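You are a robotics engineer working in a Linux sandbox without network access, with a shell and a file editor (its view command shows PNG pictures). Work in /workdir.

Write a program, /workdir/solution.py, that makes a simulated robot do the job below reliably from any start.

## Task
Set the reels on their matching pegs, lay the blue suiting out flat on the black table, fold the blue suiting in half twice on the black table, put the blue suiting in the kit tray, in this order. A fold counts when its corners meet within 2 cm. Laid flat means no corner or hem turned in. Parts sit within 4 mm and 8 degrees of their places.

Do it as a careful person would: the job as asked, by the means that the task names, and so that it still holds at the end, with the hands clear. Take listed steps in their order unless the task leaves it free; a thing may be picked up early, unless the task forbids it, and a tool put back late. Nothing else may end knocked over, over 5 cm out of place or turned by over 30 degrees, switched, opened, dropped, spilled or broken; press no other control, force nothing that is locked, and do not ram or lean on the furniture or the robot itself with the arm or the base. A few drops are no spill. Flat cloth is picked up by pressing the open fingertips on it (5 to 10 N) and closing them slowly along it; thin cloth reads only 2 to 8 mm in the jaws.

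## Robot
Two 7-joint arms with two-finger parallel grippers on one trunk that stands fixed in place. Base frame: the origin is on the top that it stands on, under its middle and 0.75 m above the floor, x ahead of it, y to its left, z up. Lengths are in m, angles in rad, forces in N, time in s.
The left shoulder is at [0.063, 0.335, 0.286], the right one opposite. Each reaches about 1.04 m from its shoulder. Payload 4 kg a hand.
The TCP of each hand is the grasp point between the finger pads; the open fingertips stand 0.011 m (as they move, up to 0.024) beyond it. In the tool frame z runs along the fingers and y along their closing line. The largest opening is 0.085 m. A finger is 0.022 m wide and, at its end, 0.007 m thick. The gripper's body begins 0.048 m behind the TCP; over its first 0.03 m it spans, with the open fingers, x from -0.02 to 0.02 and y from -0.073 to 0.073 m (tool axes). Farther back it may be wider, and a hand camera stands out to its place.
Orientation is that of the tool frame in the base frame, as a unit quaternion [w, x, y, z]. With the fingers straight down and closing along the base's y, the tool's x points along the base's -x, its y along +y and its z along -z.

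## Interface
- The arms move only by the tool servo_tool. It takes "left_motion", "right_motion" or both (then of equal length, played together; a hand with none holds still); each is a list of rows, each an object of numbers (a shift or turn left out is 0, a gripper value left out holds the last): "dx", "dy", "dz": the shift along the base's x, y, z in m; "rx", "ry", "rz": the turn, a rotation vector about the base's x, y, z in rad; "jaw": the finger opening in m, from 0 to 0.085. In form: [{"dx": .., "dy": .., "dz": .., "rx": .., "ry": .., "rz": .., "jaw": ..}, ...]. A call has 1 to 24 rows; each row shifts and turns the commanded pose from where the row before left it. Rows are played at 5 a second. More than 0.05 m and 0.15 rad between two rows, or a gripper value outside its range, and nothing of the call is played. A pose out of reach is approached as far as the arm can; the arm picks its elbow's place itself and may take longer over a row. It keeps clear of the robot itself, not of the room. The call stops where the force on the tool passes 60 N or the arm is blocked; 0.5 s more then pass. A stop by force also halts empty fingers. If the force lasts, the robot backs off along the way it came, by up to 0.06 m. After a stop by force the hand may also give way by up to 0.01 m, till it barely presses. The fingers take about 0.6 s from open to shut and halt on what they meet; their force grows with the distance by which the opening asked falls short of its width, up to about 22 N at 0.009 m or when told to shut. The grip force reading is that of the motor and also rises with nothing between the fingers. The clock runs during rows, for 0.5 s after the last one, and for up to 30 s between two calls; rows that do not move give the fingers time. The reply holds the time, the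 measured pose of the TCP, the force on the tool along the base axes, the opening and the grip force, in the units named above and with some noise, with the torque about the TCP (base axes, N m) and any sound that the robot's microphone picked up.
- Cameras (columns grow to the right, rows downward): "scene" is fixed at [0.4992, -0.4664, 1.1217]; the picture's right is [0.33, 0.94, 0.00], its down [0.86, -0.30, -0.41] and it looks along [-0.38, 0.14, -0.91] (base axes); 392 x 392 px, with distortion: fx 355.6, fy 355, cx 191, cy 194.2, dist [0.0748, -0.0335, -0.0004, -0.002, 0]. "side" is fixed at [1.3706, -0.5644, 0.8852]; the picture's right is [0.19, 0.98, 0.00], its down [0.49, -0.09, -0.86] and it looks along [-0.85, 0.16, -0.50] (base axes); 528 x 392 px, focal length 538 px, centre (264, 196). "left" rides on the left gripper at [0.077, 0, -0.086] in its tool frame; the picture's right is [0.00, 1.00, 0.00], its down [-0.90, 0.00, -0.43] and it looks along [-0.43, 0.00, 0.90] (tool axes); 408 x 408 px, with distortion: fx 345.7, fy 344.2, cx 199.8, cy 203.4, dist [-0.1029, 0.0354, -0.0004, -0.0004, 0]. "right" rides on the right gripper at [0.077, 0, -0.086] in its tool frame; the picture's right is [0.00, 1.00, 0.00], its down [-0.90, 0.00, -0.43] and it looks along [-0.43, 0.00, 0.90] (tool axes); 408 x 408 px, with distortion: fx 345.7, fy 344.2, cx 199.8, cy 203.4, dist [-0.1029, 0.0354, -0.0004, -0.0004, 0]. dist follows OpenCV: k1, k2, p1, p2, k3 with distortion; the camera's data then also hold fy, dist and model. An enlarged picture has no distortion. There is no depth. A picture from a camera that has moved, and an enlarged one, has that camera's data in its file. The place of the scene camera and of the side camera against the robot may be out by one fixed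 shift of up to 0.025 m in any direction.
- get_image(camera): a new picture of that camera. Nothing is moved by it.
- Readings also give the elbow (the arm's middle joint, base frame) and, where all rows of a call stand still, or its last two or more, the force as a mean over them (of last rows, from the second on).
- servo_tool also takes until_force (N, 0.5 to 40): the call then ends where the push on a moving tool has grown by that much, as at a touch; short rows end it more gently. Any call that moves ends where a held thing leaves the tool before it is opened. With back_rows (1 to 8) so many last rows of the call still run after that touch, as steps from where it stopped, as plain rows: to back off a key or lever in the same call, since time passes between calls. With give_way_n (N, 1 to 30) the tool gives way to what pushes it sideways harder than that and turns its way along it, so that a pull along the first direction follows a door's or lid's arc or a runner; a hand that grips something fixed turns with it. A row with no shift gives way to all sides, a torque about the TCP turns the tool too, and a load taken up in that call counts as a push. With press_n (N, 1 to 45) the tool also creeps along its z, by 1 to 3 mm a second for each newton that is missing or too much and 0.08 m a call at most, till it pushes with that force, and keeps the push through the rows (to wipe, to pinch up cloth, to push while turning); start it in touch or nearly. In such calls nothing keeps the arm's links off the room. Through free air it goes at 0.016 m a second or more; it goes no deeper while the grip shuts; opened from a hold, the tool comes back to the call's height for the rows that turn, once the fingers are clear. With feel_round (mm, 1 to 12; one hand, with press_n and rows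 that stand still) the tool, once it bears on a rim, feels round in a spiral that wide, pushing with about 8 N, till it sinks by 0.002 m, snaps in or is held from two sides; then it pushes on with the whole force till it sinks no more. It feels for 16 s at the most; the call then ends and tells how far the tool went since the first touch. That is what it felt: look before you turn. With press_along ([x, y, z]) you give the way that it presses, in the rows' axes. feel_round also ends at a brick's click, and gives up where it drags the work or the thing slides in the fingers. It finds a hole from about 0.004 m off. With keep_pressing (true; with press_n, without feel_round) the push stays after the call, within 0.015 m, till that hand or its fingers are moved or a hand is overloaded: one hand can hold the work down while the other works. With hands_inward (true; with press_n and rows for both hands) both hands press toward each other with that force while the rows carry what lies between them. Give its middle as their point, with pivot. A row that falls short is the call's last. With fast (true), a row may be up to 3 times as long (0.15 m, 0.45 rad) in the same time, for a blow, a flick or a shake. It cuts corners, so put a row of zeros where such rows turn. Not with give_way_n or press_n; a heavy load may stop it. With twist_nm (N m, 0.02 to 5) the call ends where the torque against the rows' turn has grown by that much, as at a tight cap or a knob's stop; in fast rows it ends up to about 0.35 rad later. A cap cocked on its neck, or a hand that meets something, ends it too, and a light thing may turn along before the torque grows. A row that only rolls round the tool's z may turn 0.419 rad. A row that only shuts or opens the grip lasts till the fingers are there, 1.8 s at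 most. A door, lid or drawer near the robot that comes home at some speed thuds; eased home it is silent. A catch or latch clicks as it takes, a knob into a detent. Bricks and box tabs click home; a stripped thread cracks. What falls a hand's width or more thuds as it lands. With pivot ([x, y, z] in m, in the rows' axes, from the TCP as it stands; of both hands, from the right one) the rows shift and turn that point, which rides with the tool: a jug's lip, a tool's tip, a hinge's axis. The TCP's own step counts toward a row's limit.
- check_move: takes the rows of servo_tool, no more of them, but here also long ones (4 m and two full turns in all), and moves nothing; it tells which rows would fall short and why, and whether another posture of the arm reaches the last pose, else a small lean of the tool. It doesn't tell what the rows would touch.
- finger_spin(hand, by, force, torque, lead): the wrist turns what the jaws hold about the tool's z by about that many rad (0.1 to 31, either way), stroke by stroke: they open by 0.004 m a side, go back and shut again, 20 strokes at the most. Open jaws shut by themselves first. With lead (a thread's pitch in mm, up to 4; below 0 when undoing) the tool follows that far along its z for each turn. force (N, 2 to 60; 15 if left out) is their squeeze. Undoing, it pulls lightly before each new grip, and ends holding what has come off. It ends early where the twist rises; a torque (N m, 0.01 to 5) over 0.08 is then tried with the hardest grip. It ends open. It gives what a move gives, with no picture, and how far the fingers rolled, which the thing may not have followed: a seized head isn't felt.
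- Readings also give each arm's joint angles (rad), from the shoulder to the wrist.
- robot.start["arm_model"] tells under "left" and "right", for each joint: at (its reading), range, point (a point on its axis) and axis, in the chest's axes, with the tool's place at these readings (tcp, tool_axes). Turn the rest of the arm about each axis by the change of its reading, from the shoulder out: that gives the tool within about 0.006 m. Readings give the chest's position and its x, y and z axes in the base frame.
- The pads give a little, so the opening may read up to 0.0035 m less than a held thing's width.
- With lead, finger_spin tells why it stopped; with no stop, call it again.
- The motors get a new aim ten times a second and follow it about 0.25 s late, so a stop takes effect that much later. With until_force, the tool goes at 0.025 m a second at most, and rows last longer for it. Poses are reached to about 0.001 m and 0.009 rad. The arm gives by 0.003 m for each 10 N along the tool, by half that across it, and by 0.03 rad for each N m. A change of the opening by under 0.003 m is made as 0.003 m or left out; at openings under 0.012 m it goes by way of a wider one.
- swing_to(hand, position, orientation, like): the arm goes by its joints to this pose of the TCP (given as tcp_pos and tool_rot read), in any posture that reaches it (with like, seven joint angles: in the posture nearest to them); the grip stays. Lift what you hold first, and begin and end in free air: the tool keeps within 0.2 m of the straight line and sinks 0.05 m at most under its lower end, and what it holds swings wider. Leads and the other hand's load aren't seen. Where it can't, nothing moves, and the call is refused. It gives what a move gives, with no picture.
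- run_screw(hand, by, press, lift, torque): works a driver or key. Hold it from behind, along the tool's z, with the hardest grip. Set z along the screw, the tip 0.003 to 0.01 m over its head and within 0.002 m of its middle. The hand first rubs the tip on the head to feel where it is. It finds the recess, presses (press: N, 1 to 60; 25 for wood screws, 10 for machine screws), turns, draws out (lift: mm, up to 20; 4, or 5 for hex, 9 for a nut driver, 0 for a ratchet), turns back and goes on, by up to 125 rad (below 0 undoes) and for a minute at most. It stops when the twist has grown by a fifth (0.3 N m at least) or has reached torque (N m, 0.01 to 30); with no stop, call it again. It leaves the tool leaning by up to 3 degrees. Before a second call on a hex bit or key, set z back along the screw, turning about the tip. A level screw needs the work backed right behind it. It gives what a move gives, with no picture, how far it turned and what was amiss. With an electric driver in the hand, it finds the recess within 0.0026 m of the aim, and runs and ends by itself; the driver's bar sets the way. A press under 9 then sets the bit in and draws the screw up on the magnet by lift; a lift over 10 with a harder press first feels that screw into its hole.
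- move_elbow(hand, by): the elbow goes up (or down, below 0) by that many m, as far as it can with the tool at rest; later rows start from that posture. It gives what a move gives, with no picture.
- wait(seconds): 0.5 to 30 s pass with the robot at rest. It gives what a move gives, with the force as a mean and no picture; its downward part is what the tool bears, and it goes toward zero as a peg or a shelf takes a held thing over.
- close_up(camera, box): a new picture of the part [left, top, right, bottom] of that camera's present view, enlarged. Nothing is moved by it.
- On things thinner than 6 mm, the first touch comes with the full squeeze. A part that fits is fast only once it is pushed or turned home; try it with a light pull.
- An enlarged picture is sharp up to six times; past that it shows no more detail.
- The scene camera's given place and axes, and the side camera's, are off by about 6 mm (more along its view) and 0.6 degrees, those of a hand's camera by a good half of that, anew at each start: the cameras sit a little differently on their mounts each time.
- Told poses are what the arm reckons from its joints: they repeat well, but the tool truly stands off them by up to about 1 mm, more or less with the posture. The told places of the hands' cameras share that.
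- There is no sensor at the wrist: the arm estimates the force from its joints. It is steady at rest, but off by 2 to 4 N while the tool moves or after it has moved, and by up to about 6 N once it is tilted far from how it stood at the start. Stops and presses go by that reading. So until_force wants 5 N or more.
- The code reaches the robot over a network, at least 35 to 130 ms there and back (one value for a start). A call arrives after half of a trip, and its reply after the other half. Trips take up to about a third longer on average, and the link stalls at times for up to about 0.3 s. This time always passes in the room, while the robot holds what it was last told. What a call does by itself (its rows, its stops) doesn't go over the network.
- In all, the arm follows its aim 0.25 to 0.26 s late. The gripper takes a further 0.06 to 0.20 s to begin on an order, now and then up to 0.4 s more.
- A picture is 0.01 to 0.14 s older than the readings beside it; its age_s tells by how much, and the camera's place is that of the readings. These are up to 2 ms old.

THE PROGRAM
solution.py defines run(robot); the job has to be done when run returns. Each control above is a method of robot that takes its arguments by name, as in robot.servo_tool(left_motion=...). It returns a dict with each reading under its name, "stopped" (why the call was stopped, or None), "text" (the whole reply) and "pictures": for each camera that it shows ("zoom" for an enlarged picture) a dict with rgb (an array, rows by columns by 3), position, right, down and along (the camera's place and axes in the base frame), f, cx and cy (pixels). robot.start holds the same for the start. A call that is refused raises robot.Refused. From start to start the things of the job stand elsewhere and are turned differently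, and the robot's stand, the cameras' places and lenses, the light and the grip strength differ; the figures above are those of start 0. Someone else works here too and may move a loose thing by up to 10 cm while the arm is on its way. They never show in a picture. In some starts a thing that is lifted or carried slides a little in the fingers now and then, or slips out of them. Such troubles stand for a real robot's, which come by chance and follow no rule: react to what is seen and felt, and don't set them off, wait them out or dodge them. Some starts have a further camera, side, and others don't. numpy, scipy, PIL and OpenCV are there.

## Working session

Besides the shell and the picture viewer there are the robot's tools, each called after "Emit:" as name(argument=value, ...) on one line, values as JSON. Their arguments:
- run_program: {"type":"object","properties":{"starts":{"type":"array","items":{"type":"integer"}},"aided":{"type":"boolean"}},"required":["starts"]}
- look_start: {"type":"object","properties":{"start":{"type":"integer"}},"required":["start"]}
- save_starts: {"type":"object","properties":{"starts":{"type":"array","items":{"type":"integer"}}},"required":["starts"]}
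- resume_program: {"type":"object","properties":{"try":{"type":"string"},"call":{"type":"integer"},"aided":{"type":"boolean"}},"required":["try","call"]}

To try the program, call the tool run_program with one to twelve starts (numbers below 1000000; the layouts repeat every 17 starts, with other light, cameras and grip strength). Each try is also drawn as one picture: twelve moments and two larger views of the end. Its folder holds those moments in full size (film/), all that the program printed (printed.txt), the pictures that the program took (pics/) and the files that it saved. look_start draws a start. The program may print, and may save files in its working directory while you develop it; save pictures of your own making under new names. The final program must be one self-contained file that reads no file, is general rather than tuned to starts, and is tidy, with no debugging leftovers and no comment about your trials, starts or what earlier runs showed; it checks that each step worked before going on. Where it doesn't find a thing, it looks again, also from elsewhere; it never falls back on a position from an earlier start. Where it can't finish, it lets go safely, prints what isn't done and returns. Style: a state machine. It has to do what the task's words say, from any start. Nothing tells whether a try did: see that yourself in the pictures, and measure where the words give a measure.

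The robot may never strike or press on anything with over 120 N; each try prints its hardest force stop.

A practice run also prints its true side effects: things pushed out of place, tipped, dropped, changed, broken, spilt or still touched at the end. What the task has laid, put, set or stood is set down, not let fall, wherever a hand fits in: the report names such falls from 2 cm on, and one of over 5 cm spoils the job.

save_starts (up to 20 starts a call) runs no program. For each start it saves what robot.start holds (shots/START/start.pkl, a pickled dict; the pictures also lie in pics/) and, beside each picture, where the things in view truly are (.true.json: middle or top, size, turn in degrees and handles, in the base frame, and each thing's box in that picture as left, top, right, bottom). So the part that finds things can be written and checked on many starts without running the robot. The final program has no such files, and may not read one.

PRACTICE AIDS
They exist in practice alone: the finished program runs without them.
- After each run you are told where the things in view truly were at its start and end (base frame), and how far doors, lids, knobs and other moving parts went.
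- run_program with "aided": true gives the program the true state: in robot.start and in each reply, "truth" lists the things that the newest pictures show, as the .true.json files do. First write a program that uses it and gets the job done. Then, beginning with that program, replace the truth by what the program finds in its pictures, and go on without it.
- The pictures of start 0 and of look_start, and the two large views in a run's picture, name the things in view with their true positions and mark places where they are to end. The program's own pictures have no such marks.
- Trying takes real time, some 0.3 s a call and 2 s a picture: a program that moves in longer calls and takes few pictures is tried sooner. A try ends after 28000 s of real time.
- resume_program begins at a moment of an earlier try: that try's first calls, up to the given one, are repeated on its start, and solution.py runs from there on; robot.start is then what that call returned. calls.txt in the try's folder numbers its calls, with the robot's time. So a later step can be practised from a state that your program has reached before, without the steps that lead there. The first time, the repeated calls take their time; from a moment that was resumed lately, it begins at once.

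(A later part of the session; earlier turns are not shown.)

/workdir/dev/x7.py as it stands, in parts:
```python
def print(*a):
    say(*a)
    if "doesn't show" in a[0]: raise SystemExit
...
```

View /workdir/view/a.png

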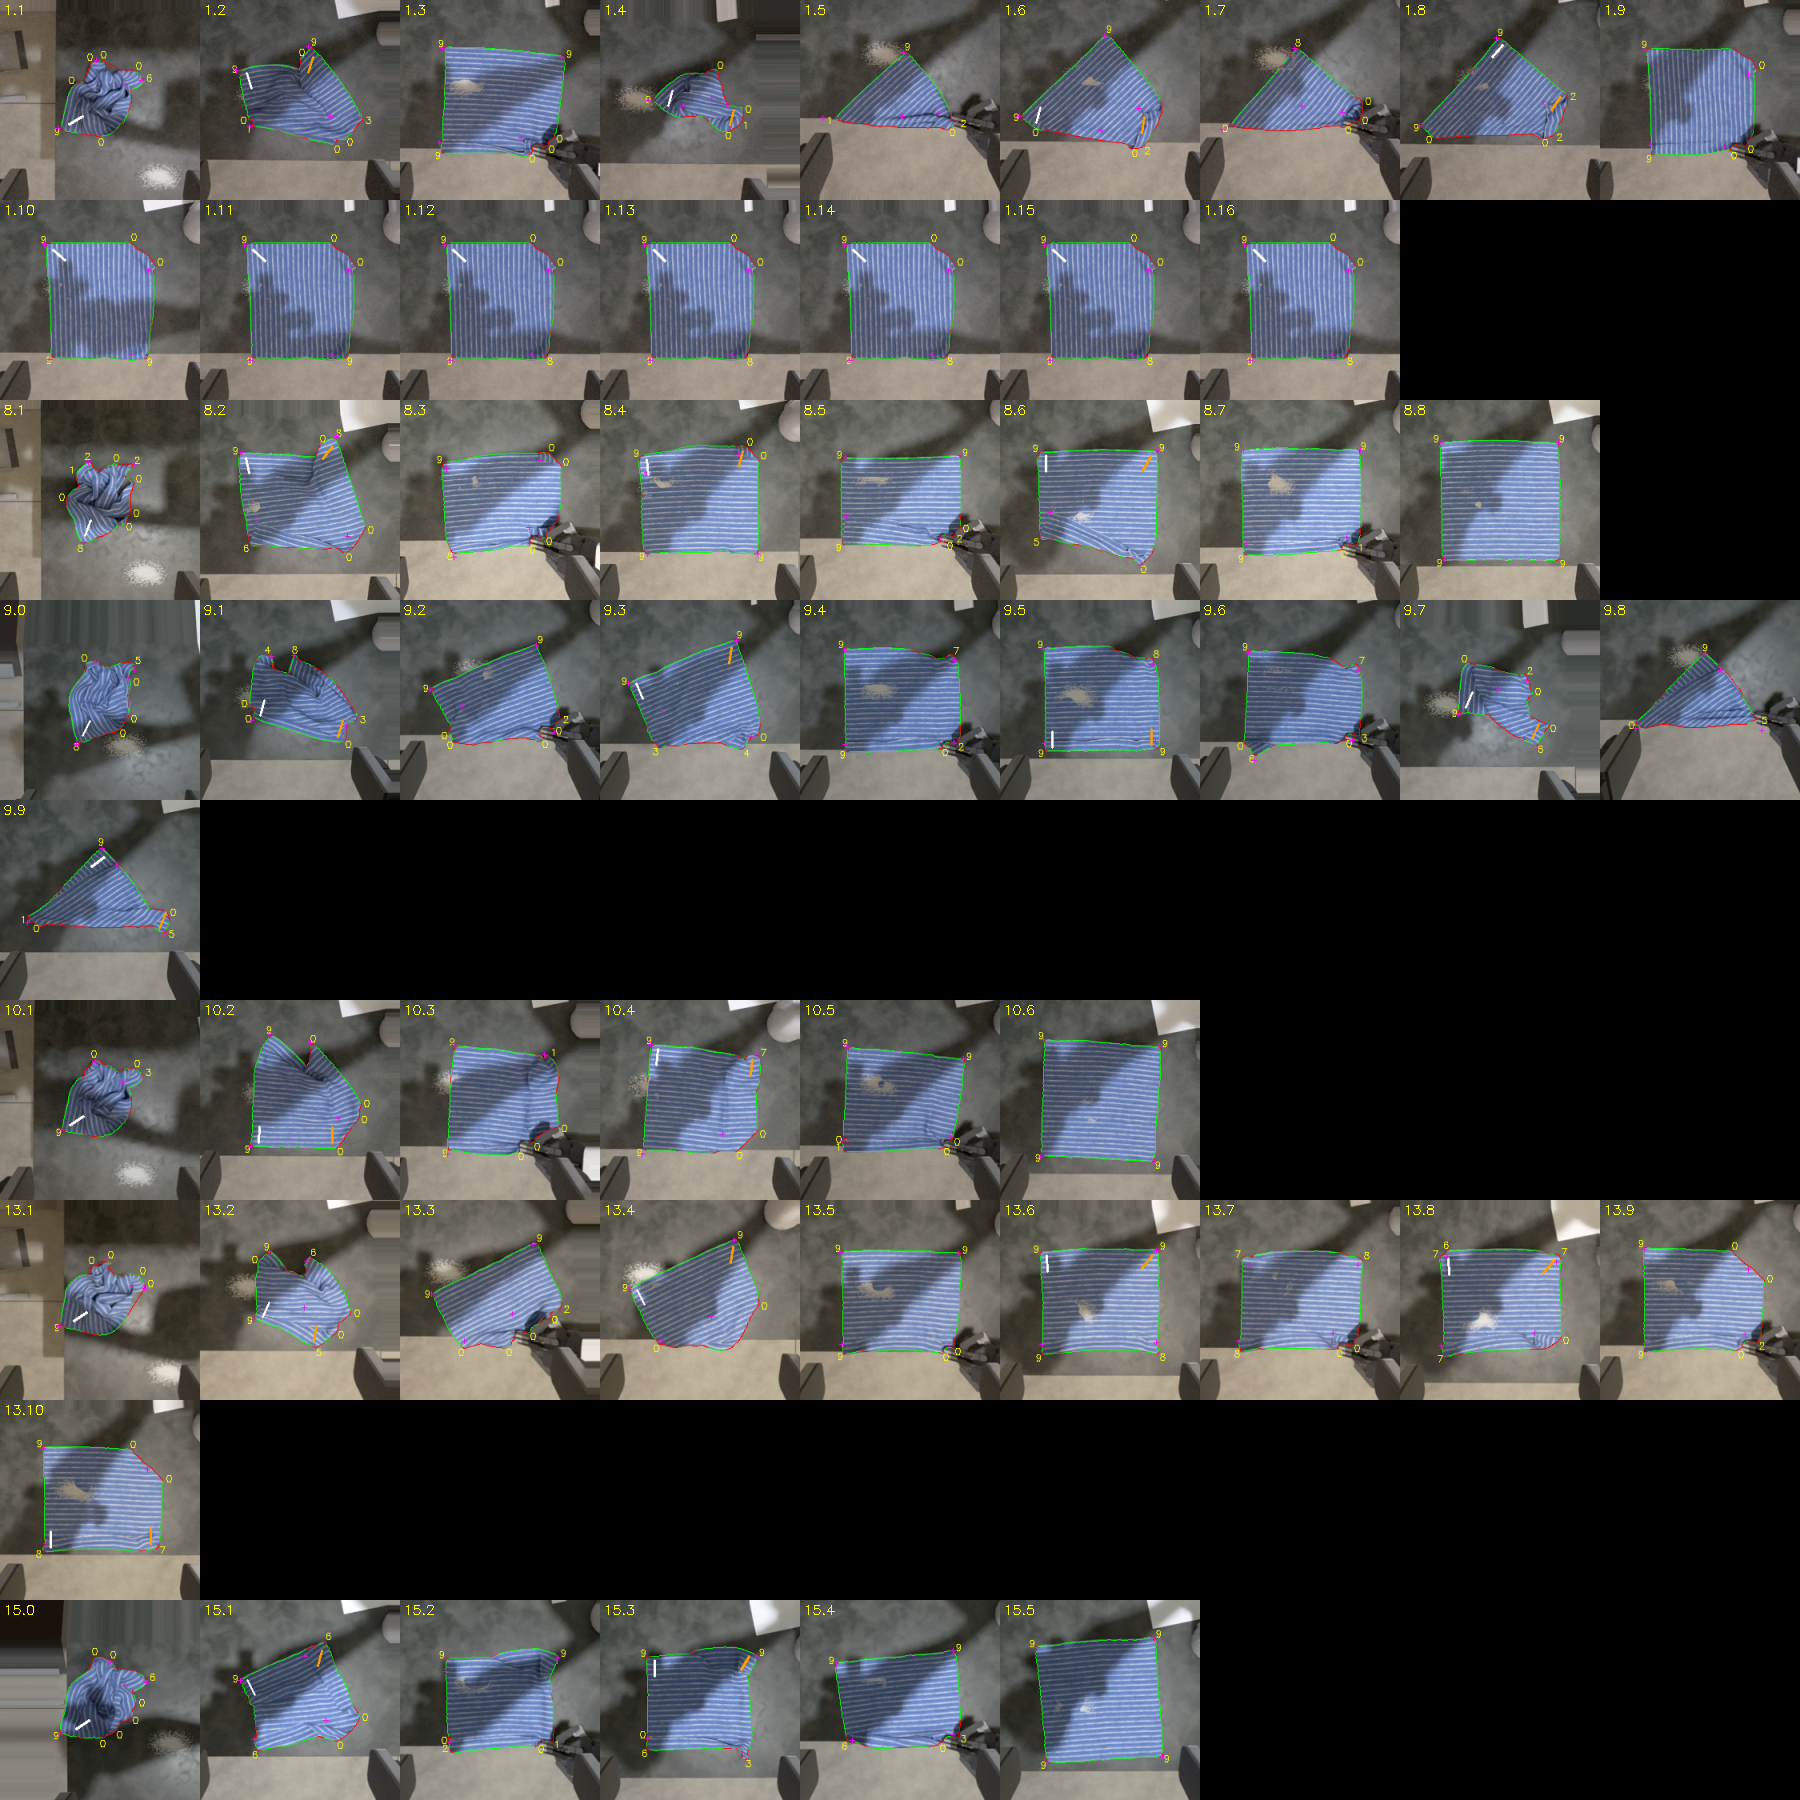

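```bash
cd /workdir && cat dev/e12.py dev/e18.py dev/hook.py dev/x7.py dev/x6.py; grep -h survey runs/033_start*/log.txt | head -12
```

```text
def run(robot):
    g = Rig(robot); g.keep(robot.wait(seconds=0.5))
    g.cams={'side':g.pic('side')}
    C=corners(g)[:,:2]; m=C.mean(0)
    ex=unit(C[3]+C[2]-C[0]-C[1]); ey=np.array([-ex[1],ex[0]]); a=math.atan2(ex[1],ex[0])
    w=0.04
    PR=(C[0]+C[3])/2+ey*0.025
    PL=(C[1]+C[2])/2-ey*0.025
    pinch2(g,'right',PR,a+D(90),0,w)
    g.path('left',[([0.36,-0.30,0.22],down(D(80),D(30))),([0.22,-0.46,0.12],None)],jaw=w)
    pinch2(g,'left',PL,a+D(90),D(30),w)
    side(g,[0.2,-0.6,0.03],0.35)
    def at(dx,z): return {'left':([*(PL+ex*dx),z],None),'right':([*(PR+ex*dx),z],None)}
    both(g,[at(0,0.08),at(-0.03,0.165)],step=0.02)
    side(g,[0.2,-0.57,0.07],0.35); say(g.cloth()['own_corners'])
    both(g,[at(0.0,0.13),at(0.06,0.07),at(0.125,0.033)],step=0.015)
    side(g,[0.25,-0.57,0.05],0.35); say(g.cloth()['own_corners'])
    rel=[{'jaw':0.02},{'dx':0.015,'dz':0.003},{'dx':0.015,'dz':0.02},{'dz':0.04}]
    g.keep(robot.servo_tool(left_motion=rel,right_motion=rel))
    g.move('left',[0.45,-0.15,0.25])
    look(g,[0.25,-0.58],0.36,'folded')
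    C=corners(g)[:,:2]
    # second fold
    ends=[(C[0]+C[3])/2,(C[1]+C[2])/2]; u=unit(ends[1]-ends[0]); n=np.array([u[1],-u[0]])
    P=(ends[0]+ends[1])/2+n*0.069
    pinch2(g,'right',P,math.atan2(n[1],n[0]),0,0.05)
    g.path('right',[[*P,0.08],[*(P-u*0.03),0.17]],step=0.02)
    side(g,[*P,0.07],0.3); say(g.cloth()['own_corners'])
    g.path('right',[[*P,0.13],[*(P+u*0.06),0.07],[*(P+u*0.13),0.035]],step=0.015)
    side(g,[*P,0.05],0.3); say(g.cloth()['own_corners'])
    g.play('right',[{'jaw':0.025},{'dy':0.015,'dz':0.003},{'dy':0.015,'dz':0.02},{'dz':0.04}])
    look(g,P+u*0.06,0.3,'folded2')
    g.dump()
def rel(g):
    C=corners(g); return np.round((C-C[1])[:,:2]*1000).astype(int).tolist(), r3(C[:,2])
def run(robot):
    g = Rig(robot); g.keep(robot.wait(seconds=0.5))
    g.cams={'side':g.pic('side')}
    u=np.array([0,1.]); h='right'
    pic=look(g,[0.28,-0.5],0.3,'0'); say(rel(g))
    for inside,outside,still in [(0.03,0.012,1.0),(0.045,0.012,1.0),(0.035,0.008,0.0)]:
        O=outline(pic); xm=(O[:,0].min()+O[:,0].max())/2
        ye=O[abs(O[:,0]-xm)<0.012][:,1].max(); w=inside+outside
        P=np.array([xm,ye+(outside-inside)/2])
        g.path(h,[([*P,0.08],down(0)),([*P,0.022],None)],jaw=w,step=0.05,turn=0.15)
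        g.play(h,[{'jaw':w}]*3,press_n=7); n=10
        g.play(h,[{'jaw':float(j),'dy':-still*w/2/n,'rz':0.001*(-1)**i} for i,j in enumerate(np.linspace(w,0,n+1)[1:])]+[{'rz':0.001}],press_n=7)
        g0=g.last['right_finger_gap']
        g.play(h,[{'dz':0.007}]*2); say('gap',g0,g.last['right_finger_gap'])
        P=g.pos(h)[:2]
        g.path(h,[[*(P-u*0.02),0.08],[*(P-u*0.08),0.19],[*(P-u*0.18),0.19]],step=0.025)
        P=P-u*0.18
        side(g,[*P,0.11],0.25); say(g.cloth()['own_corners'],g.last['right_finger_gap'])
        g.path(h,[[*(P+u*0.04),0.145],[*(P+u*0.10),0.075],[*(P+u*0.17),0.035]],step=0.015)
        side(g,[*(P+u*0.1),0.04],0.25)
        g.play(h,[{'jaw':0.025},{'dy':0.015,'dz':0.003},{'dy':0.015,'dz':0.02},{'dz':0.04}])
        pic=look(g,P+u*0.1,0.3,'A'); say(rel(g))
    g.dump()


# ---- dev hook
import pickle, time as _time
LOG, PICS, TRUTH = [], [], {}
def r3(v, n=3): return np.round(np.asarray(v, float), n).tolist()
def say(*a):
    LOG.append(' '.join(str(x) for x in a))
    open('log.txt', 'w').write('\n'.join(LOG) + '\n')
def dump(): pickle.dump(PICS, open('log.pkl', 'wb'))
_init, _call = Rig.__init__, Rig.call
def init(self, robot):
    if 'arm_model' not in robot.start:
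        robot.start.update({k: v for k, v in robot.wait(seconds=0.5).items() if k != 'pictures'})
        robot.start['arm_model'] = {'left': {'point': [[0.06, 0.33, -0.1283], [0.0627, 0.3347, 0.0]]}, 'right': {'point': [[0.06, -0.33, -0.1283], [0.0569, -0.3344, 0.0]]}}
        robot.start['pictures'] = {}
    self.ncalls = 0
    for t in robot.start.get('truth') or []: TRUTH[t['name'] + ('_top' if 'top' in t else '')] = t
    _init(self, robot)
def call(self, tool, **kw):
    self.ncalls += 1
    r = _call(self, tool, **kw)
    for t in r.get('truth') or []: TRUTH[t['name'] + ('_top' if 'top' in t else '')] = t
    if tool in ('get_image', 'close_up'):
        PICS.append(dict(cam=kw['camera'], pic=r['pictures'][kw['camera'] if tool == 'get_image' else 'zoom'], truth=r.get('truth'), tag=getattr(self, 'tag', ''), n=self.ncalls,
                         tcp={h: (self.now[h + '_tcp_pos'], self.now[h + '_tool_rot'], self.now[h + '_finger_gap']) for h in HANDS}))
    return r
Rig.__init__, Rig.call = init, call
def note(kind, **kw):
    if kind == 'cloth':
        c = kw['cloth']; t = TRUTH.get('blue suiting', {})
        say('look %d' % (len(PICS) - 1), 'open', t.get('lies_open'), 'top', t.get('top_z'), np.round(np.array(t.get('own_corners', [])) * 1000).astype(int).tolist())
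        PICS[-1]['cloth'] = dict(outline=c.outline, hem=c.hem, corner=c.corner, tips=c.tips, centre=c.centre)
    else:
        PICS[-1].update(kw)
def print(*a):
    say(*a)
    if "doesn't show" in a[0]: raise SystemExit
_k = [0]
def SURVEY(rig, span):
    _k[0] += 1
    if _k[0] > 1 or 'side' not in rig.robot.start['pictures']: return
    for y in (-0.47, -0.5, -0.53):
        for x in (0.11, 0.09, 0.07):
            ok = [(a, t) for a in (45, 55, 65) for t in (40, 50, 60) if rig.reaches({'left': [pose((x, y), 0.28, deg(a), deg(t))], 'right': [pose((x, y - 0.25), 0.28, deg(90))]})]
            say('survey', x, y, ok)
def run(robot):
    global LOOKOUTS
    LOOKOUTS = LOOKOUTS[:2]
    job = Job(robot); job.fallback = job.judge_spread
    sp = Job.spread
    def spread(self):
        if self.visits['spread'] > 4: return None
        return sp(self)
    Job.spread = spread
    try: job.run()
    except SystemExit: pass
    finally:
        say(dict(job.visits), job.rig.now['time'])
        dump()
_print = print
def print(*a): say(*a)
def run(robot):
    job = Job(robot); job.fallback = job.judge_spread
    try: job.run()
    finally:
        say(dict(job.visits), job.rig.now['time'])
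        dump()
survey 0.11 -0.47 [(45, 40), (45, 50), (45, 60), (55, 40), (55, 50), (55, 60), (65, 50), (65, 60)]
survey 0.09 -0.47 [(45, 40), (45, 50), (45, 60), (55, 50), (55, 60), (65, 60)]
survey 0.07 -0.47 [(45, 60), (55, 60)]
survey 0.11 -0.5 [(45, 50), (45, 60), (55, 40), (55, 50), (55, 60), (65, 40), (65, 50), (65, 60)]
survey 0.09 -0.5 [(45, 50), (45, 60), (55, 40), (55, 50), (55, 60), (65, 60)]
survey 0.07 -0.5 [(45, 50), (45, 60), (55, 60)]
survey 0.11 -0.53 [(45, 60), (55, 50), (55, 60), (65, 40), (65, 50), (65, 60)]
survey 0.09 -0.53 [(45, 60), (55, 50), (55, 60), (65, 40), (65, 50), (65, 60)]
survey 0.07 -0.53 [(45, 50), (45, 60), (55, 50), (55, 60)]
survey 0.11 -0.47 [(45, 40), (45, 50), (45, 60), (55, 40), (55, 50), (55, 60), (65, 50), (65, 60)]
survey 0.09 -0.47 [(45, 40), (45, 50), (45, 60), (55, 40), (55, 50), (55, 60), (65, 60)]
survey 0.07 -0.47 [(45, 60), (55, 60)]
```

```bash
cd /workdir && cat src/50_tray_vision.py src/60_reels.py
```

```text
# ---------------------------------------------------------------- seeing the tray, its pegs and the reels

TRAY_SIZE = np.array([0.29, 0.23])  # toward the row of pegs, and along it
TRAY_RIM, TRAY_FLOOR = 0.022, 0.005
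PEG_ROW, PEG_PITCH, PEG_COUNT = 0.111, 0.055, 4  # the row lies that far from the tray's middle
DISC_RADIUS = 0.024  # the coloured disc under each peg
REEL_RADIUS, REEL_HEIGHT, BORE_RADIUS = 0.0175, 0.052, 0.0035
REEL_TOP = TRAY_FLOOR + REEL_HEIGHT


def shades(rgb):
    return np.log(np.asarray(rgb, np.float32) + 10)


def tint(rgb):
    """Colour without brightness."""
    s = shades(rgb)
    return np.stack([s[..., 0] - s[..., 1], s[..., 2] - s[..., 1]], -1)


def band_mean(image, mask):
    return cv2.filter2D(image, -1, mask.astype(np.float32) / mask.sum(), borderType=cv2.BORDER_REPLICATE)


class Tray:
    """The tray's middle, and the way from there to its row of pegs."""

    def __init__(self, centre, angle):
        self.centre, self.out = np.asarray(centre, float), heading(angle)
        self.along = left_of(self.out)

    def place(self, out, along):
        return self.centre + np.multiply.outer(out, self.out) + np.multiply.outer(along, self.along)

    def local(self, points):
        return (np.asarray(points) - self.centre) @ np.array([self.out, self.along]).T

    def floor_at(self, point):
        return TRAY_FLOOR if (np.abs(self.local(point)) < TRAY_SIZE / 2).all() else 0.0

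    @property
    def pegs(self):
        return self.place(PEG_ROW, (np.arange(PEG_COUNT) - (PEG_COUNT - 1) / 2) * PEG_PITCH)

    def fitted(self, numbers, points):
        """The tray moved so that the pegs of these numbers stand at these points."""
        old, new = self.pegs[numbers] @ [1, 1j], np.asarray(points) @ [1, 1j]
        turn = np.exp(1j * np.angle(np.vdot(old - old.mean(), new - new.mean()) + 1e-12))
        centre = new.mean() + (self.centre @ [1, 1j] - old.mean()) * turn
        return Tray([centre.real, centre.imag], bearing(self.out) + np.angle(turn))


def find_tray(picture, near, size):
    """Looks for the tray's light rim on the dark table; its coloured end is the one with the pegs."""
    view = TopView(picture, near, size, TRAY_RIM, 0.003)
    light = np.where(view.seen, shades(view.rgb).mean(-1), np.median(shades(view.rgb)[view.seen]))
    warm = np.where(view.seen, np.clip(tint(view.rgb) @ [1, -1], -0.2, 0.6), 0)
    woody = (np.minimum(light, np.percentile(light, 85)) + warm).astype(np.float32)
    x, y = np.mgrid[-68:69, -68:69] * view.step
    best = (0.45, None, None)
    for angle in np.arange(0, math.pi, deg(2)):
        c, s = heading(angle)
        beyond = np.maximum(np.abs(c * x + s * y) - TRAY_SIZE[0] / 2, np.abs(c * y - s * x) - TRAY_SIZE[1] / 2)
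        kernel = np.clip(-beyond / view.step, -1, 1) * (np.abs(beyond) < 0.007)
        kernel = np.where(kernel > 0, kernel / kernel[kernel > 0].sum(), -kernel / kernel[kernel < 0].sum())
        score = cv2.filter2D(woody, -1, kernel.astype(np.float32), borderType=cv2.BORDER_REPLICATE)
        if score.max() > best[0]:
            best = (score.max(), view.points(np.unravel_index(score.argmax(), score.shape)), angle)
    if best[1] is None:
        return None
    return max((Tray(best[1], best[2] + turn) for turn in (0, math.pi)), key=lambda t: np.ptp(disc_tints(picture, t), axis=0).sum())


def colours_at(picture, points):
    """The colours that a picture shows at points; nan outside of it."""
    u, v = np.moveaxis(project(picture, points), -1, 0)
    rgb = np.asarray(picture["rgb"], np.float32)
    return np.stack([ndimage.map_coordinates(rgb[..., k], [v, u], order=1, cval=np.nan) for k in range(3)], -1)


def lifted(points, z):
    return np.concatenate([points, np.broadcast_to(z, points.shape[:-1])[..., None]], -1)


def spokes(count):
    return np.array([heading(a) for a in np.arange(count) * 2 * math.pi / count])


def disc_tints(picture, tray):
    """The discs' colours, taken near their rims, which stay in sight around a reel."""
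    ring = tray.pegs[:, None] + (DISC_RADIUS - 0.003) * spokes(32)
    return np.ma.masked_invalid(tint(colours_at(picture, lifted(ring, TRAY_FLOOR)))).mean(1).filled(0.0)


def fit_circle(picture, centre, radius, z, slack):
    """The centre of a level circle within slack of a guess, or None if too little of its rim shows."""
    rays, step = spokes(72), 0.0002
    ticks = np.arange(-slack, slack + step / 2, step)
    shifts = np.stack(np.meshgrid(ticks, ticks), -1).reshape(-1, 2)
    for reach in (slack, 0.001):
        offsets = np.arange(-reach - 0.0016, reach + 0.0017, step)
        profile = shades(colours_at(picture, lifted(centre + rays[:, None] * (radius + offsets)[:, None], z)))
        change = np.nan_to_num(ndimage.gaussian_filter(profile, (0.7, 2, 0), order=(0, 1, 0), mode=("wrap", "nearest", "nearest")))
        edge = np.linalg.norm(change - 0.7 * change.mean(-1, keepdims=True), axis=-1)  # shadows count for less
        if reach == slack:
            cells = (shifts @ rays.T - offsets[0]) / step
            votes = ndimage.map_coordinates(np.sqrt(edge), [np.broadcast_to(np.arange(len(rays)), cells.shape), cells], order=1)
            centre = centre + shifts[votes.sum(1).argmax()]
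    off = offsets[4:-4][edge[:, 4:-4].argmax(1)]
    on_rim = (np.abs(off - np.median(off)) < 0.0008) & (np.abs(off) < 0.0015)
    model = np.c_[rays, np.ones(len(rays))]
    for _ in range(3):
        if on_rim.mean() < 0.4:
            return None
        fit = np.linalg.lstsq(model[on_rim], off[on_rim], rcond=None)[0]
        on_rim = np.abs(off - model @ fit) < 0.0006
    return centre + fit[:2]


def find_reels(picture, near, size, z=REEL_TOP, contrast=0.45):
    """The centres of standing reels: light round tops with a dark bore."""
    view = TopView(picture, near, size, z)
    light = blur(shades(view.rgb).mean(-1), 0.8)
    face = np.min([ndimage.shift(light, r / view.step * ray, order=1, mode="nearest") for r in (0.0065, 0.009) for ray in spokes(10)], axis=0)
    score = blur(face - light, 0.8) * view.seen
    patch = np.moveaxis(np.mgrid[-22:23, -22:23], 0, -1) * 0.00025
    radii = (BORE_RADIUS - 0.0015, BORE_RADIUS + 0.0017, REEL_RADIUS - 0.006, REEL_RADIUS - 0.0018, REEL_RADIUS + 0.0018)
    reels = []
    for peak in np.argwhere((score == ndimage.maximum_filter(score, 15)) & (score > contrast / 2)):
        centre, high, low = view.points(peak), face[tuple(peak)], light[tuple(peak)]
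        for _ in range(2):
            shade = shades(colours_at(picture, lifted(centre + patch, z))).mean(-1)
            dark = np.nan_to_num(ramp(shade, 0.8 * high + 0.2 * low, 0.5 * (high + low))) * (np.linalg.norm(patch, axis=-1) < 0.0055)
            centre = centre + np.tensordot(dark, patch, 2) / (dark.sum() + 1e-6)
        bore, lip, top, rim, beyond = (shades(colours_at(picture, lifted(centre + r * spokes(24), z))) for r in radii)
        edge, unevenness = (np.median(np.nan_to_num(np.linalg.norm(rim - other, axis=1))) for other in (beyond, top))
        size = math.sqrt(dark.sum() / math.pi) * 0.00025
        if np.percentile((lip - bore).mean(1), 10) > contrast and edge > max(0.25, 2 * unevenness) and abs(size - BORE_RADIUS) < 0.001:
            reels.append(centre)
    return reels


def thread_tints(picture, reel, reels):
    """Colour samples of the thread, from that part of a reel's side that the camera sees."""
    eye = np.asarray(picture["position"])
    turns = bearing(eye[:2] - reel) + np.linspace(-0.7, 0.7, 9)
    side = np.array([[*(reel + (REEL_RADIUS - 0.002) * heading(a)), z] for a in turns for z in np.linspace(0.014, 0.048, 12)])
    on_top = eye[:2] + (side[:, :2] - eye[:2]) * (REEL_TOP - eye[2]) / (side[:, 2:] - eye[2])
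    clear = np.all([np.linalg.norm(on_top - c, axis=1) > REEL_RADIUS + 0.003 for c in reels], axis=0)
    tints = tint(colours_at(picture, side[clear]))
    return tints[np.isfinite(tints).all(1)]


def fit_mount(sightings):
    """How a hand's camera sits on its mount, so that all its sightings of a thing agree.

    Takes, for each thing, a list of (picture, point at which it shows the thing)."""
    groups = [[(p, project(p, point), point[2]) for p, point in seen] for seen in sightings if len(seen) > 1]

    def misfit(mount):
        places = [np.array([on_level(remounted(p, mount), uv, z) for p, uv, z in group]) for group in groups]
        apart = np.concatenate([(p - p.mean(0)).ravel() / 0.0004 for p in places])
        return np.r_[apart / (1 + apart ** 2) ** 0.25, mount[:3] / 0.003, mount[3:] / deg(0.4)]

    return least_squares(lambda milli: misfit(milli / 1000), np.zeros(6), diff_step=1e-3).x / 1000 if groups else np.zeros(6)


class TraySurvey:
    """What several pictures of one hand's camera tell: its mount, the tray and the standing reels."""

    def __init__(self, pictures, near):
        trays = [find_tray(p, near, 0.6) for p in pictures]
        self.tray = trays[0]
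        if self.tray is None or any(t and np.linalg.norm(t.centre - self.tray.centre) > 0.025 for t in trays):
            raise Trouble("the tray isn't where it was")
        discs, reels = [[] for _ in range(PEG_COUNT)], []
        for picture, tray in zip(pictures, trays):
            for k, peg in enumerate(tray.pegs if tray and tray.out @ self.tray.out > 0.9 else []):
                centre = fit_circle(picture, peg, DISC_RADIUS, TRAY_FLOOR, 0.005)
                discs[k] += [] if centre is None else [(picture, np.r_[centre, TRAY_FLOOR])]
            for centre in find_reels(picture, self.tray.centre, 0.56):
                known = [r for r in reels if np.linalg.norm(r[0][1][:2] - centre) < 0.02]
                reels += [] if known else [[]]
                (known or reels)[-1].append((picture, self.at_true_height(picture, centre)))
        reels = sorted((r for r in reels if len(r) > 1), key=len, reverse=True)[:PEG_COUNT]
        self.mount = fit_mount(reels + discs)
        self.reels = [self.place(r) for r in reels]
        pegs = {k: self.place(d) for k, d in enumerate(discs) if len(d) > 1}
        pegs.update({k: r for k, p in enumerate(self.tray.pegs) for r in self.reels if np.linalg.norm(r - p) < 0.014})
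        if len(pegs) < 2:
            raise Trouble("the pegs don't show")
        self.tray = self.tray.fitted(list(pegs), list(pegs.values()))
        pictures = [remounted(p, self.mount) for p in pictures]
        self.disc_tints = disc_tints(pictures[0], self.tray)
        self.threads = [np.concatenate([thread_tints(p, r, self.reels) for p in pictures]) for r in self.reels]

    def at_true_height(self, picture, centre):
        z = self.tray.floor_at(centre) + REEL_HEIGHT
        return np.r_[on_level(picture, project(picture, [*centre, REEL_TOP]), z), z]

    def place(self, sightings):
        return np.median([on_level(remounted(p, self.mount), project(p, point), point[2]) for p, point in sightings], axis=0)

    def match(self, discs):
        """{peg number: place of the reel of its colour}. Thread is duller than the paint."""
        wanted = 0.4 * np.median(discs, axis=0) + 0.6 * discs
        cost = np.zeros((len(self.reels), PEG_COUNT))
        for k, (reel, thread) in enumerate(zip(self.reels, self.threads)):
            cost[k] = ((np.median(thread, axis=0) - wanted) ** 2).sum(1) if len(thread) >= 15 else 0.0
            cost[k] -= 0.05 * (np.linalg.norm(self.tray.pegs - reel, axis=1) < 0.006)
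        return {int(peg): self.reels[k] for k, peg in zip(*linear_sum_assignment(cost))}


# ---------------------------------------------------------------- the reels

REEL_GRIP = REEL_HEIGHT + 0.002  # the TCP stands this high over the foot of a reel that it holds
PEG_TIP = 0.04
REEL_HOLDS = [(180, 0), (210, 0), (210, -10), (240, -12), (150, 0), (210, -18), (120, 0), (90, 0)]  # yaw and tilt, degrees


def clearance(way, things):
    """How near a broken line comes to any of some places."""
    line = np.concatenate([np.linspace(a[:2], b[:2], 30) for a, b in zip(way, way[1:])])
    return min((np.linalg.norm(line - t, axis=1).min() for t in things), default=1.0)


class ReelStates:
    """The left hand sets the reels on their pegs."""

    def locate_tray(self):
        rig = self.rig
        scene = rig.picture("scene")
        tray = find_tray(scene, [0.15, 0.0], 1.0) if self.visits["locate_tray"] == 1 else None
        for y in (0.0, -0.15, 0.15):
            if tray is None:
                rig.travel({"left": rig.camera_pose([0.22, y], 0.55, deg(20))}, height=0.2, strict=False)
                tray = find_tray(rig.picture("left"), [0.22, y], 0.7)
        if tray is None:
            raise Trouble("the tray doesn't show")
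        self.tray = tray
        return self.survey_tray

    def survey_tray(self):
        """Looks at the tray from three sides, which also tells how the camera sits on the hand."""
        rig, pictures = self.rig, []
        self.fallback = self.locate_tray
        yaws = sorted(map(deg, (30, 120, 210)), key=lambda yaw: abs(yaw - rig.pose("left")[3]))
        for yaw, z in zip(yaws, (0.31, 0.27, 0.23)):
            rig.travel({"left": pose(self.tray.centre, z, yaw, 0.22)}, height=0.14, jaw=0.085, strict=False)
            pictures.append(rig.picture("left"))
        survey = TraySurvey(pictures, self.tray.centre)
        rig.mount["left"] = rig.mount["left"] + survey.mount
        self.discs = survey.disc_tints if self.discs is None else self.discs
        self.tray, self.reels = survey.tray, survey.match(self.discs)
        self.fallback = self.survey_tray
        if len(self.reels) < PEG_COUNT:
            return self.stand_reel_up
        return self.take_reel if self.loose_reels() else self.reels_done

    def loose_reels(self):
        return [k for k, place in self.reels.items() if np.linalg.norm(place - self.tray.pegs[k]) > 0.004]

    def carry_way(self, k):
        """Where reel k goes: in at its peg from the side of the open floor, or aside if that peg is taken."""
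        others = [place for j, place in self.reels.items() if j != k]
        peg = self.tray.pegs[k]
        way = [self.reels[k], peg - 0.045 * self.tray.out, peg]
        if clearance([peg, peg], others) < 0.03:
            way = [self.reels[k], self.free_spot(others)]
        return way, clearance(way, others) > 2 * REEL_RADIUS + 0.005

    def free_spot(self, others):
        spots = [self.tray.place(a, b) for a in (-0.03, 0.02, -0.08) for b in (0.0, -0.055, 0.055)]
        return max(spots, key=lambda s: min(clearance([s, s], others), 0.09))

    def take_reel(self):
        rig = self.rig
        k = max(self.loose_reels(), key=lambda k: (len(self.carry_way(k)[0]), self.carry_way(k)[1], self.tray.local(self.reels[k])[0]))
        way, low = self.carry_way(k)
        floor = self.tray.floor_at(way[0])
        others = [place for j, place in self.reels.items() if j != k] + list(self.tray.pegs)
        for yaw, tilt in np.radians(REEL_HOLDS):
            fingers = [way[0] + 0.03 * left_of(heading(yaw)) * side for side in (-1, 1)]
            poses = [pose(way[0], z, yaw, tilt) for z in (0.13, floor + REEL_GRIP)] + [pose(way[-1], z, yaw, tilt) for z in (0.12, REEL_GRIP)]
            if min(clearance([f, f], [o for o in others if np.linalg.norm(o - way[0]) > 0.02]) for f in fingers) > 0.024 and rig.reaches({"left": poses}, 0.05):
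                break
        else:
            raise Trouble("no hold reaches both the reel and its peg")
        rig.travel({"left": poses[0]}, height=0.13, jaw=0.052)
        seen = find_reels(rig.picture("left"), way[0], 0.06, floor + REEL_HEIGHT)
        if not seen or np.linalg.norm(seen[0] - way[0]) > 0.005:
            raise Trouble("the reel isn't where it was")
        self.reels[k] = seen[0]
        grip = pose(seen[0], floor + REEL_GRIP, yaw, tilt)
        rig.move({"left": [grip + [0, 0, 0.035, 0, 0, 0]]})
        if rig.move({"left": [grip]}, until_force=10):
            raise Trouble("the fingers met something on the way down to the reel")
        rig.trim("left", grip)
        rig.play({"left": [{"jaw": 0.04}, {"jaw": 0.02}]})
        if abs(rig.gap("left") - 2 * REEL_RADIUS) > 0.006:
            raise Trouble("the jaws didn't shut on the reel")
        at = rig.pose("left")
        foot = np.r_[seen[0], floor] - at[:3]
        foot[:2] -= (foot[:2] @ left_of(heading(yaw))) * left_of(heading(yaw))  # the jaws centre it
        self.held = (k, grip, tool_axes(at).T @ foot, low)
        return self.set_reel

    def set_reel(self):
        rig = self.rig
        k, grip, foot, low = self.held
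        way = self.carry_way(k)[0]

        def with_foot_at(xy, z, turned):
            return np.r_[np.r_[xy, z] - tool_axes(turned) @ foot, turned[3:]]

        height = (PEG_TIP if low else REEL_TOP) + 0.008
        rig.move({"left": [with_foot_at(p, height, grip) for p in way]}, step=0.025)
        picture = rig.picture("left")
        at = rig.pose("left")
        top = at[:3] + tool_axes(at) @ foot + [0, 0, REEL_HEIGHT]
        seen = [s for s in find_reels(picture, top, 0.05, top[2], contrast=0.2) if np.linalg.norm(s - top[:2]) < 0.0045]
        if not seen and self.visits["put_reel_back"] < 3:
            raise Trouble("the reel has slid in the fingers")
        aim, across = way[-1], left_of(heading(at[3]))
        disc = fit_circle(picture, aim, DISC_RADIUS, TRAY_FLOOR, 0.003)
        say('in hand', k, [r3((s - top[:2]) * 1000, 1) for s in seen], 'disc', None if disc is None else r3((disc - way[-1]) * 1000, 1), 'gap', rig.gap('left'), 't', rig.now['time'])
        if seen and disc is not None:
            aim = (aim + disc) / 2 + across * (((disc - aim) / 2 - seen[0] + top[:2]) @ across)
        rig.trim("left", with_foot_at(aim, height, at))
        seat = with_foot_at(aim, TRAY_FLOOR + 0.001, at)
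        rig.move({"left": [seat]}, step=0.01, until_force=6)
        if rig.pose("left")[2] - seat[2] > 0.015:
            rig.shift(["left"], [0, 0, 0.002])
            rig.play({"left": [{}]}, press_n=8, press_along=[0, 0, -1], feel_round=5)
            say('  felt', rig.now['text'][:300])
            rig.move({"left": [np.r_[rig.pose("left")[:2], seat[2:]]]}, step=0.01, until_force=8)
        if rig.pose("left")[2] - seat[2] > 0.015:
            raise Trouble("the reel didn't go onto its peg")
        self.leave_reel()
        self.reels[k] = way[-1]
        return self.take_reel if self.loose_reels() else self.survey_tray

    def leave_reel(self):
        self.rig.play({"left": [{"jaw": 0.044}, {"dz": 0.03}, {"dz": 0.04}]})
        self.held = None

    def put_reel_back(self):
        rig, grip = self.rig, self.held[1]
        self.visits["put_reel_back"] += 1
        if rig.gap("left") > 0.028:
            rig.travel({"left": grip + [0, 0, 0.035, 0, 0, 0]}, height=0.13, step=0.025, strict=False)
            rig.move({"left": [grip]}, step=0.01, until_force=6, strict=False)
        self.leave_reel()

    def stand_reel_up(self):
        raise Trouble("a reel is missing")
```

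```bash
cd /workdir && ls runs | tr '\n' ' '; echo; cat runs/015_start0/printed.txt | cut -c1-260; for d in runs/02[1-4]_start0; do echo == $d; head -c 1500 $d/printed.txt; done; python - <<'E'
import pickle
L=pickle.load(open('runs/033_start8/log.pkl','rb'))
for t in L[-1]['truth']:
    if 'suiting' in t['name']: print(t)
E
```

```text
002_start2 003_start0 004_start0 005_start0 005_start1 005_start2 005_start3 006_start0 006_start2 006_start4 006_start9 008_start0 008_start17 008_start2 008_start4 008_start9 009_start0 010_start0 011_start0 012_start0 013_start0 014_start0 015_start0 016_start0 017_start1 017_start10 017_start14 017_start2 017_start3 017_start4 017_start5 017_start7 017_start8 017_start9 018_start0 019_start0 020_start0 021_start0 022_start0 024_start0 024_start2 024_start7 025_start1 025_start10 025_start11 025_start13 025_start16 025_start2 025_start6 025_start8 026_start203 026_start204 026_start206 026_start210 026_start211 026_start212 026_start215 026_start217 027_start0 028_start0 029_start0 030_start0 030_start1 030_start2 030_start3 030_start4 030_start5 030_start7 030_start8 031_start10 031_start13 031_start15 031_start2 031_start5 031_start6 031_start7 031_start9 032_start1 032_start10 032_start13 032_start15 032_start8 032_start9 033_start1 033_start10 033_start13 033_start15 033_start8 033_start9 
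== runs/021_start0
== runs/022_start0
== runs/024_start0
{'name': 'blue suiting', 'centre': [0.216, -0.603, 0.001], 'corners': [[0.073, -0.46, 0.0], [0.073, -0.752, 0.005], [0.364, -0.745, 0.001], [0.365, -0.458, 0.0]], 'top_z': 0.01, 'own_corners': [[0.073, -0.752, 0.005], [0.364, -0.745, 0.001], [0.365, -0.458, 0.0], [0.073, -0.46, 0.0]], 'lies_open': 0.98}
```

```bash
cd /workdir && ls runs/015_start0 runs/021_start0 runs/018_start0; for d in 015 016 018 019 021; do echo == $d; cat runs/${d}_start0/log.txt | cut -c1-220 | head -20; done; python - <<'E'
import json,glob
print(json.load(open(glob.glob('shots/0/pics/*scene*true.json')[0])))
E
```

```text
runs/015_start0:
calls.txt
film
film.png
log.pkl
log.txt
pics
printed.txt
solution.py

runs/018_start0:
calls.txt
film
film.png
log.pkl
log.txt
pics
printed.txt
solution.py

runs/021_start0:
calls.txt
film
film.png
log.pkl
log.txt
pics
printed.txt
solution.py
== 015
pinch right [0.212, -0.699] at [0.212, -0.7, 0.023] 8.7 0.0254 gap 0.0056 0.002 t 92.5
pinch left [0.208, -0.469] at [0.208, -0.471, 0.026] 6.0 0.0276 gap 0.006 0.0016 t 109.0
both err [-0.0, 0.001, -0.002] [0.0, -0.0, -0.0] gaps 0.0016 0.002 F [1.3, 2.7, -3.1] [1.8, -0.4, -2.4]
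[[0.173, -0.729, 0.008], [0.185, -0.45, 0.01], [0.19, -0.442, 0.009], [0.186, -0.726, 0.013]]
both err [0.001, -0.001, 0.0] [0.0, -0.0, -0.0] gaps 0.0016 0.002 F [0.1, 0.9, -2.1] [0.0, 0.7, 1.0]
[[0.206, -0.718, 0.0], [0.208, -0.433, 0.0], [0.236, -0.428, 0.0], [0.222, -0.705, 0.0]]
look folded ([[0.206, -0.718, 0.0], [0.208, -0.433, 0.0], [0.236, -0.428, 0.0], [0.222, -0.705, 0.0]], 0.52, 0.012) t 124.3
pinch right [0.287, -0.573] at [0.288, -0.573, 0.022] 7.8 0.0257 gap 0.0032 0.0032 t 132.8
[[0.214, -0.608, 0.011], [0.243, -0.586, 0.014], [0.235, -0.598, 0.006], [0.225, -0.609, 0.012]]
[[0.217, -0.579, 0.013], [0.241, -0.568, 0.0], [0.227, -0.575, 0.0], [0.224, -0.574, 0.01]]
look folded2 ([[0.217, -0.579, 0.013], [0.241, -0.568, 0.0], [0.227, -0.575, 0.0], [0.224, -0.574, 0.01]], 0.25, 0.023) t 144.1
== 016
([[-10.25, -5.0], [13.75, 6.0], [-0.25, -1.0], [-3.25, 0.0]], [0.013, 0.0, 0.0, 0.01])
pinch right [0.285, -0.462] at [0.284, -0.462, 0.025] 7.0 0.0264 gap 0.0064 0.0032 t 159.2
[[0.204, -0.736, 0.076], [0.248, -0.699, 0.012], [0.219, -0.726, 0.058], [0.218, -0.739, 0.069]]
[[0.203, -0.634, 0.014], [0.241, -0.66, 0.009], [0.22, -0.638, 0.0], [0.217, -0.637, 0.019]]
look A ([[0.203, -0.634, 0.014], [0.242, -0.66, 0.009], [0.22, -0.638, 0.0], [0.217, -0.636, 0.019]], 0.25, 0.028) t 171.8
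([[-17.5, 8.0], [21.5, -18.0], [-0.5, 4.0], [-3.5, 6.0]], [0.014, 0.009, 0.0, 0.019])
pinch right [0.28, -0.579] at [0.28, -0.579, 0.025] 6.7 0.0263 gap 0.002 0.002 t 185.2
[[0.214, -0.656, 0.073], [0.24, -0.656, 0.009], [0.217, -0.632, 0.0], [0.216, -0.629, 0.023]]
[[0.253, -0.692, 0.0], [0.239, -0.655, 0.01], [0.217, -0.634, 0.0], [0.216, -0.63, 0.022]]
look B ([[0.219, -0.687, 0.005], [0.238, -0.655, 0.009], [0.214, -0.64, 0.0], [0.212, -0.624, 0.01]], 0.23, 0.032) t 195.7
([[-1.75, -35.5], [17.25, -3.5], [-6.75, 11.5], [-8.75, 27.5]], [0.005, 0.009, 0.0, 0.01])
== 018
pinch right [0.207, -0.837] z 0.0228 6.4 0.0253 gap 0.002 0.002 dt 4.7
0.0556
[[-0.004, -0.912, 0.0], [0.001, -0.631, 0.0], [0.28, -0.626, 0.001], [0.235, -0.862, 0.0]] 0.91 0.011
pinch right [0.244, -0.657] z 0.0236 6.9 0.025 gap 0.0012 0.0012 dt 4.7
0.0508
[[0.048, -0.867, 0.0], [0.052, -0.587, 0.0], [0.324, -0.621, 0.0], [0.284, -0.807, 0.0]] 0.86 0.026
pinch right [0.076, -0.835] z 0.0238 7.1 0.0251 gap 0.0012 0.0012 dt 4.7
0.05
[[0.013, -0.879, 0.0], [0.011, -0.63, 0.0], [0.282, -0.616, 0.004], [0.241, -0.85, 0.0]] 0.86 0.018
pinch right [0.047, -0.662] z 0.0236 6.5 0.0252 gap 0.002 0.002 dt 4.7
0.0508
[[-0.003, -0.888, 0.0], [0.023, -0.634, 0.0], [0.271, -0.604, 0.004], [0.229, -0.838, 0.0]] 0.86 0.026
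look end ([[-0.003, -0.888, 0.0], [0.023, -0.634, 0.0], [0.271, -0.604, 0.004], [0.229, -0.838, 0.0]], 0.86, 0.026) t 136.0
== 019
left hand would fall short: row 1 (row 1: the arm would meet the other arm; short by 0.028 m and 0.052 rad; no clear posture reaches the last pose from here; it does with the tool turned by [-0.367, 0.367, 0.0] rad about
# 0.025 30 0.04 -0.5  45:far 60:far 75:far 90:far 105:far
# 0.025 30 0.08 -0.46  45:far 60:far 75:far 90:far 105:far
# 0.025 30 0.08 -0.51  45:far 60:far 75:far 90:far 105:far
# 0.025 30 0.12 -0.42  45:far 60:far 75:far 90:far 105:far
every row is in reach
# 0.025 30 0.12 -0.47  45:ok 60:ok 75:far 90:far 105:far
# 0.025 30 0.16 -0.47  45:ok 60:ok 75:ok 90:far 105:far
# 0.025 30 0.22 -0.52  45:far 60:far 75:ok 90:ok 105:ok
# 0.025 30 0.22 -0.58  45:far 60:far 75:far 90:far 105:far
# 0.025 30 0.39 -0.46  45:far 60:far 75:ok 90:ok 105:ok
# 0.025 30 0.34 -0.52  45:far 60:far 75:far 90:far 105:ok
# 0.025 45 0.04 -0.5  45:ok 60:far 75:far 90:far 105:far
# 0.025 45 0.08 -0.46  45:far 60:far 75:far 90:far 105:far
# 0.025 45 0.08 -0.51  45:ok 60:ok 75:far 90:far 105:far
# 0.025 45 0.12 -0.42  45:far 60:far 75:far 90:far 105:far
# 0.025 45 0.12 -0.47  45:ok 60:far 75:far 90:far 105:far
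# 0.025 45 0.16 -0.47  45:ok 60:ok 75:ok 90:ok 105:far
# 0.025 45 0.22 -0.52  45:far 60:ok 75:ok 90:ok 105:ok
# 0.025 45 0.22 -0.58  45:far 60:far 75:ok 90:ok 105:far
== 021
look 0 ([[0.217, -0.579, 0.013], [0.241, -0.568, 0.0], [0.227, -0.575, 0.0], [0.224, -0.574, 0.01]], 0.25, 0.023) t 146.3
([[-24, -11], [0, 0], [-14, -7], [-17, -6]], [0.013, 0.0, 0.0, 0.01])
gap 0.0084 0.0032
[[0.223, -0.65, 0.029], [0.254, -0.624, 0.029], [0.233, -0.636, 0.023], [0.231, -0.648, 0.028]] 0.0032
look A ([[0.226, -0.598, 0.003], [0.25, -0.586, 0.0], [0.236, -0.603, 0.0], [0.231, -0.602, 0.004]], 0.25, 0.022) t 166.5
([[-24, -12], [0, 0], [-14, -17], [-19, -16]], [0.003, 0.0, 0.0, 0.004])
gap 0.0072 0.0036
[[0.223, -0.693, 0.061], [0.258, -0.648, 0.041], [0.225, -0.663, 0.045], [0.233, -0.678, 0.052]] 0.0036
look A ([[0.211, -0.6, 0.002], [0.232, -0.598, 0.0], [0.212, -0.602, 0.0], [0.219, -0.604, 0.002]], 0.24, 0.035) t 186.1
([[-21, -2], [0, 0], [-20, -4], [-13, -6]], [0.002, 0.0, 0.0, 0.002])
gap 0.0036 0.0024
[[0.2, -0.666, 0.074], [0.24, -0.63, 0.034], [0.235, -0.625, 0.032], [0.23, -0.636, 0.051]] 0.0024
look A ([[0.182, -0.56, 0.0], [0.228, -0.588, 0.001], [0.215, -0.574, 0.0], [0.21, -0.588, 0.005]], 0.26, 0.031) t 205.4
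([[-46, 28], [0, 0], [-13, 14], [-18, 0]], [0.0, 0.001, 0.0, 0.005])
{'time_s': 0.0, 'things': [{'name': 'kit tray', 'centre': [0.19, -0.056, 0.02], 'size': [0.23, 0.29, 0.04], 'yaw': -4.0, 'tilt': 0, 'foot_top_z': [0.0, 0.04], 'box': [217, 172, 323, 256]}, {'name': 'cream thread reel', 'centre': [0.235, -0.129, 0.031], 'size': [0.035, 0.035, 0.052], 'yaw': -4.0, 'tilt': 0, 'foot_top_z': [0.005, 0.057], 'box': [248, 221, 261, 237]}, {'name': 'teal thread reel', 'centre': [0.131, -0.114, 0.031], 'size': [0.035, 0.035, 0.052], 'yaw': -4.0, 'tilt': 0, 'foot_top_z': [0.005, 0.057], 'box': [240, 192, 253, 207]}, {'name': 'orange thread reel', 'centre': [0.149, -0.033, 0.031], 'size': [0.035, 0.035, 0.052], 'yaw': -4.0, 'tilt': 0, 'foot_top_z': [0.005, 0.057], 'box': [263, 189, 277, 205]}, {'name': 'purple thread reel', 'centre': [0.246, -0.048, 0.031], 'size': [0.035, 0.035, 0.052], 'yaw': -4.0, 'tilt': 0, 'foot_top_z': [0.005, 0.057], 'box': [272, 217, 286, 233]}, {'name': 'blue suiting', 'centre': [0.043, -0.79, 0.013], 'corners': [[-0.051, -0.813, 0.018], [0.137, -0.892, 0.0], [0.11, -0.731, 0.016], [-0.028, -0.708, 0.0]], 'top_z': 0.048, 'own_corners': [[-0.052, -0.8, 0.0], [-0.028, -0.708, 0.0], [0.006, -0.696, 0.003], [0.137, -0.892, 0.0]], 'lies_open': 0.33, 'box': [12, 213, 64, 280]}, {'name': 'black table', 'top': [-0.057, -0.129, 0.0], 'size': [1.583, 0.855], 'yaw': 90.0}, {'name': 'kit tray', 'top': [0.188, -0.086, 0.005], 'size': [0.22, 0.219], 'yaw': -4.0}]}
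```

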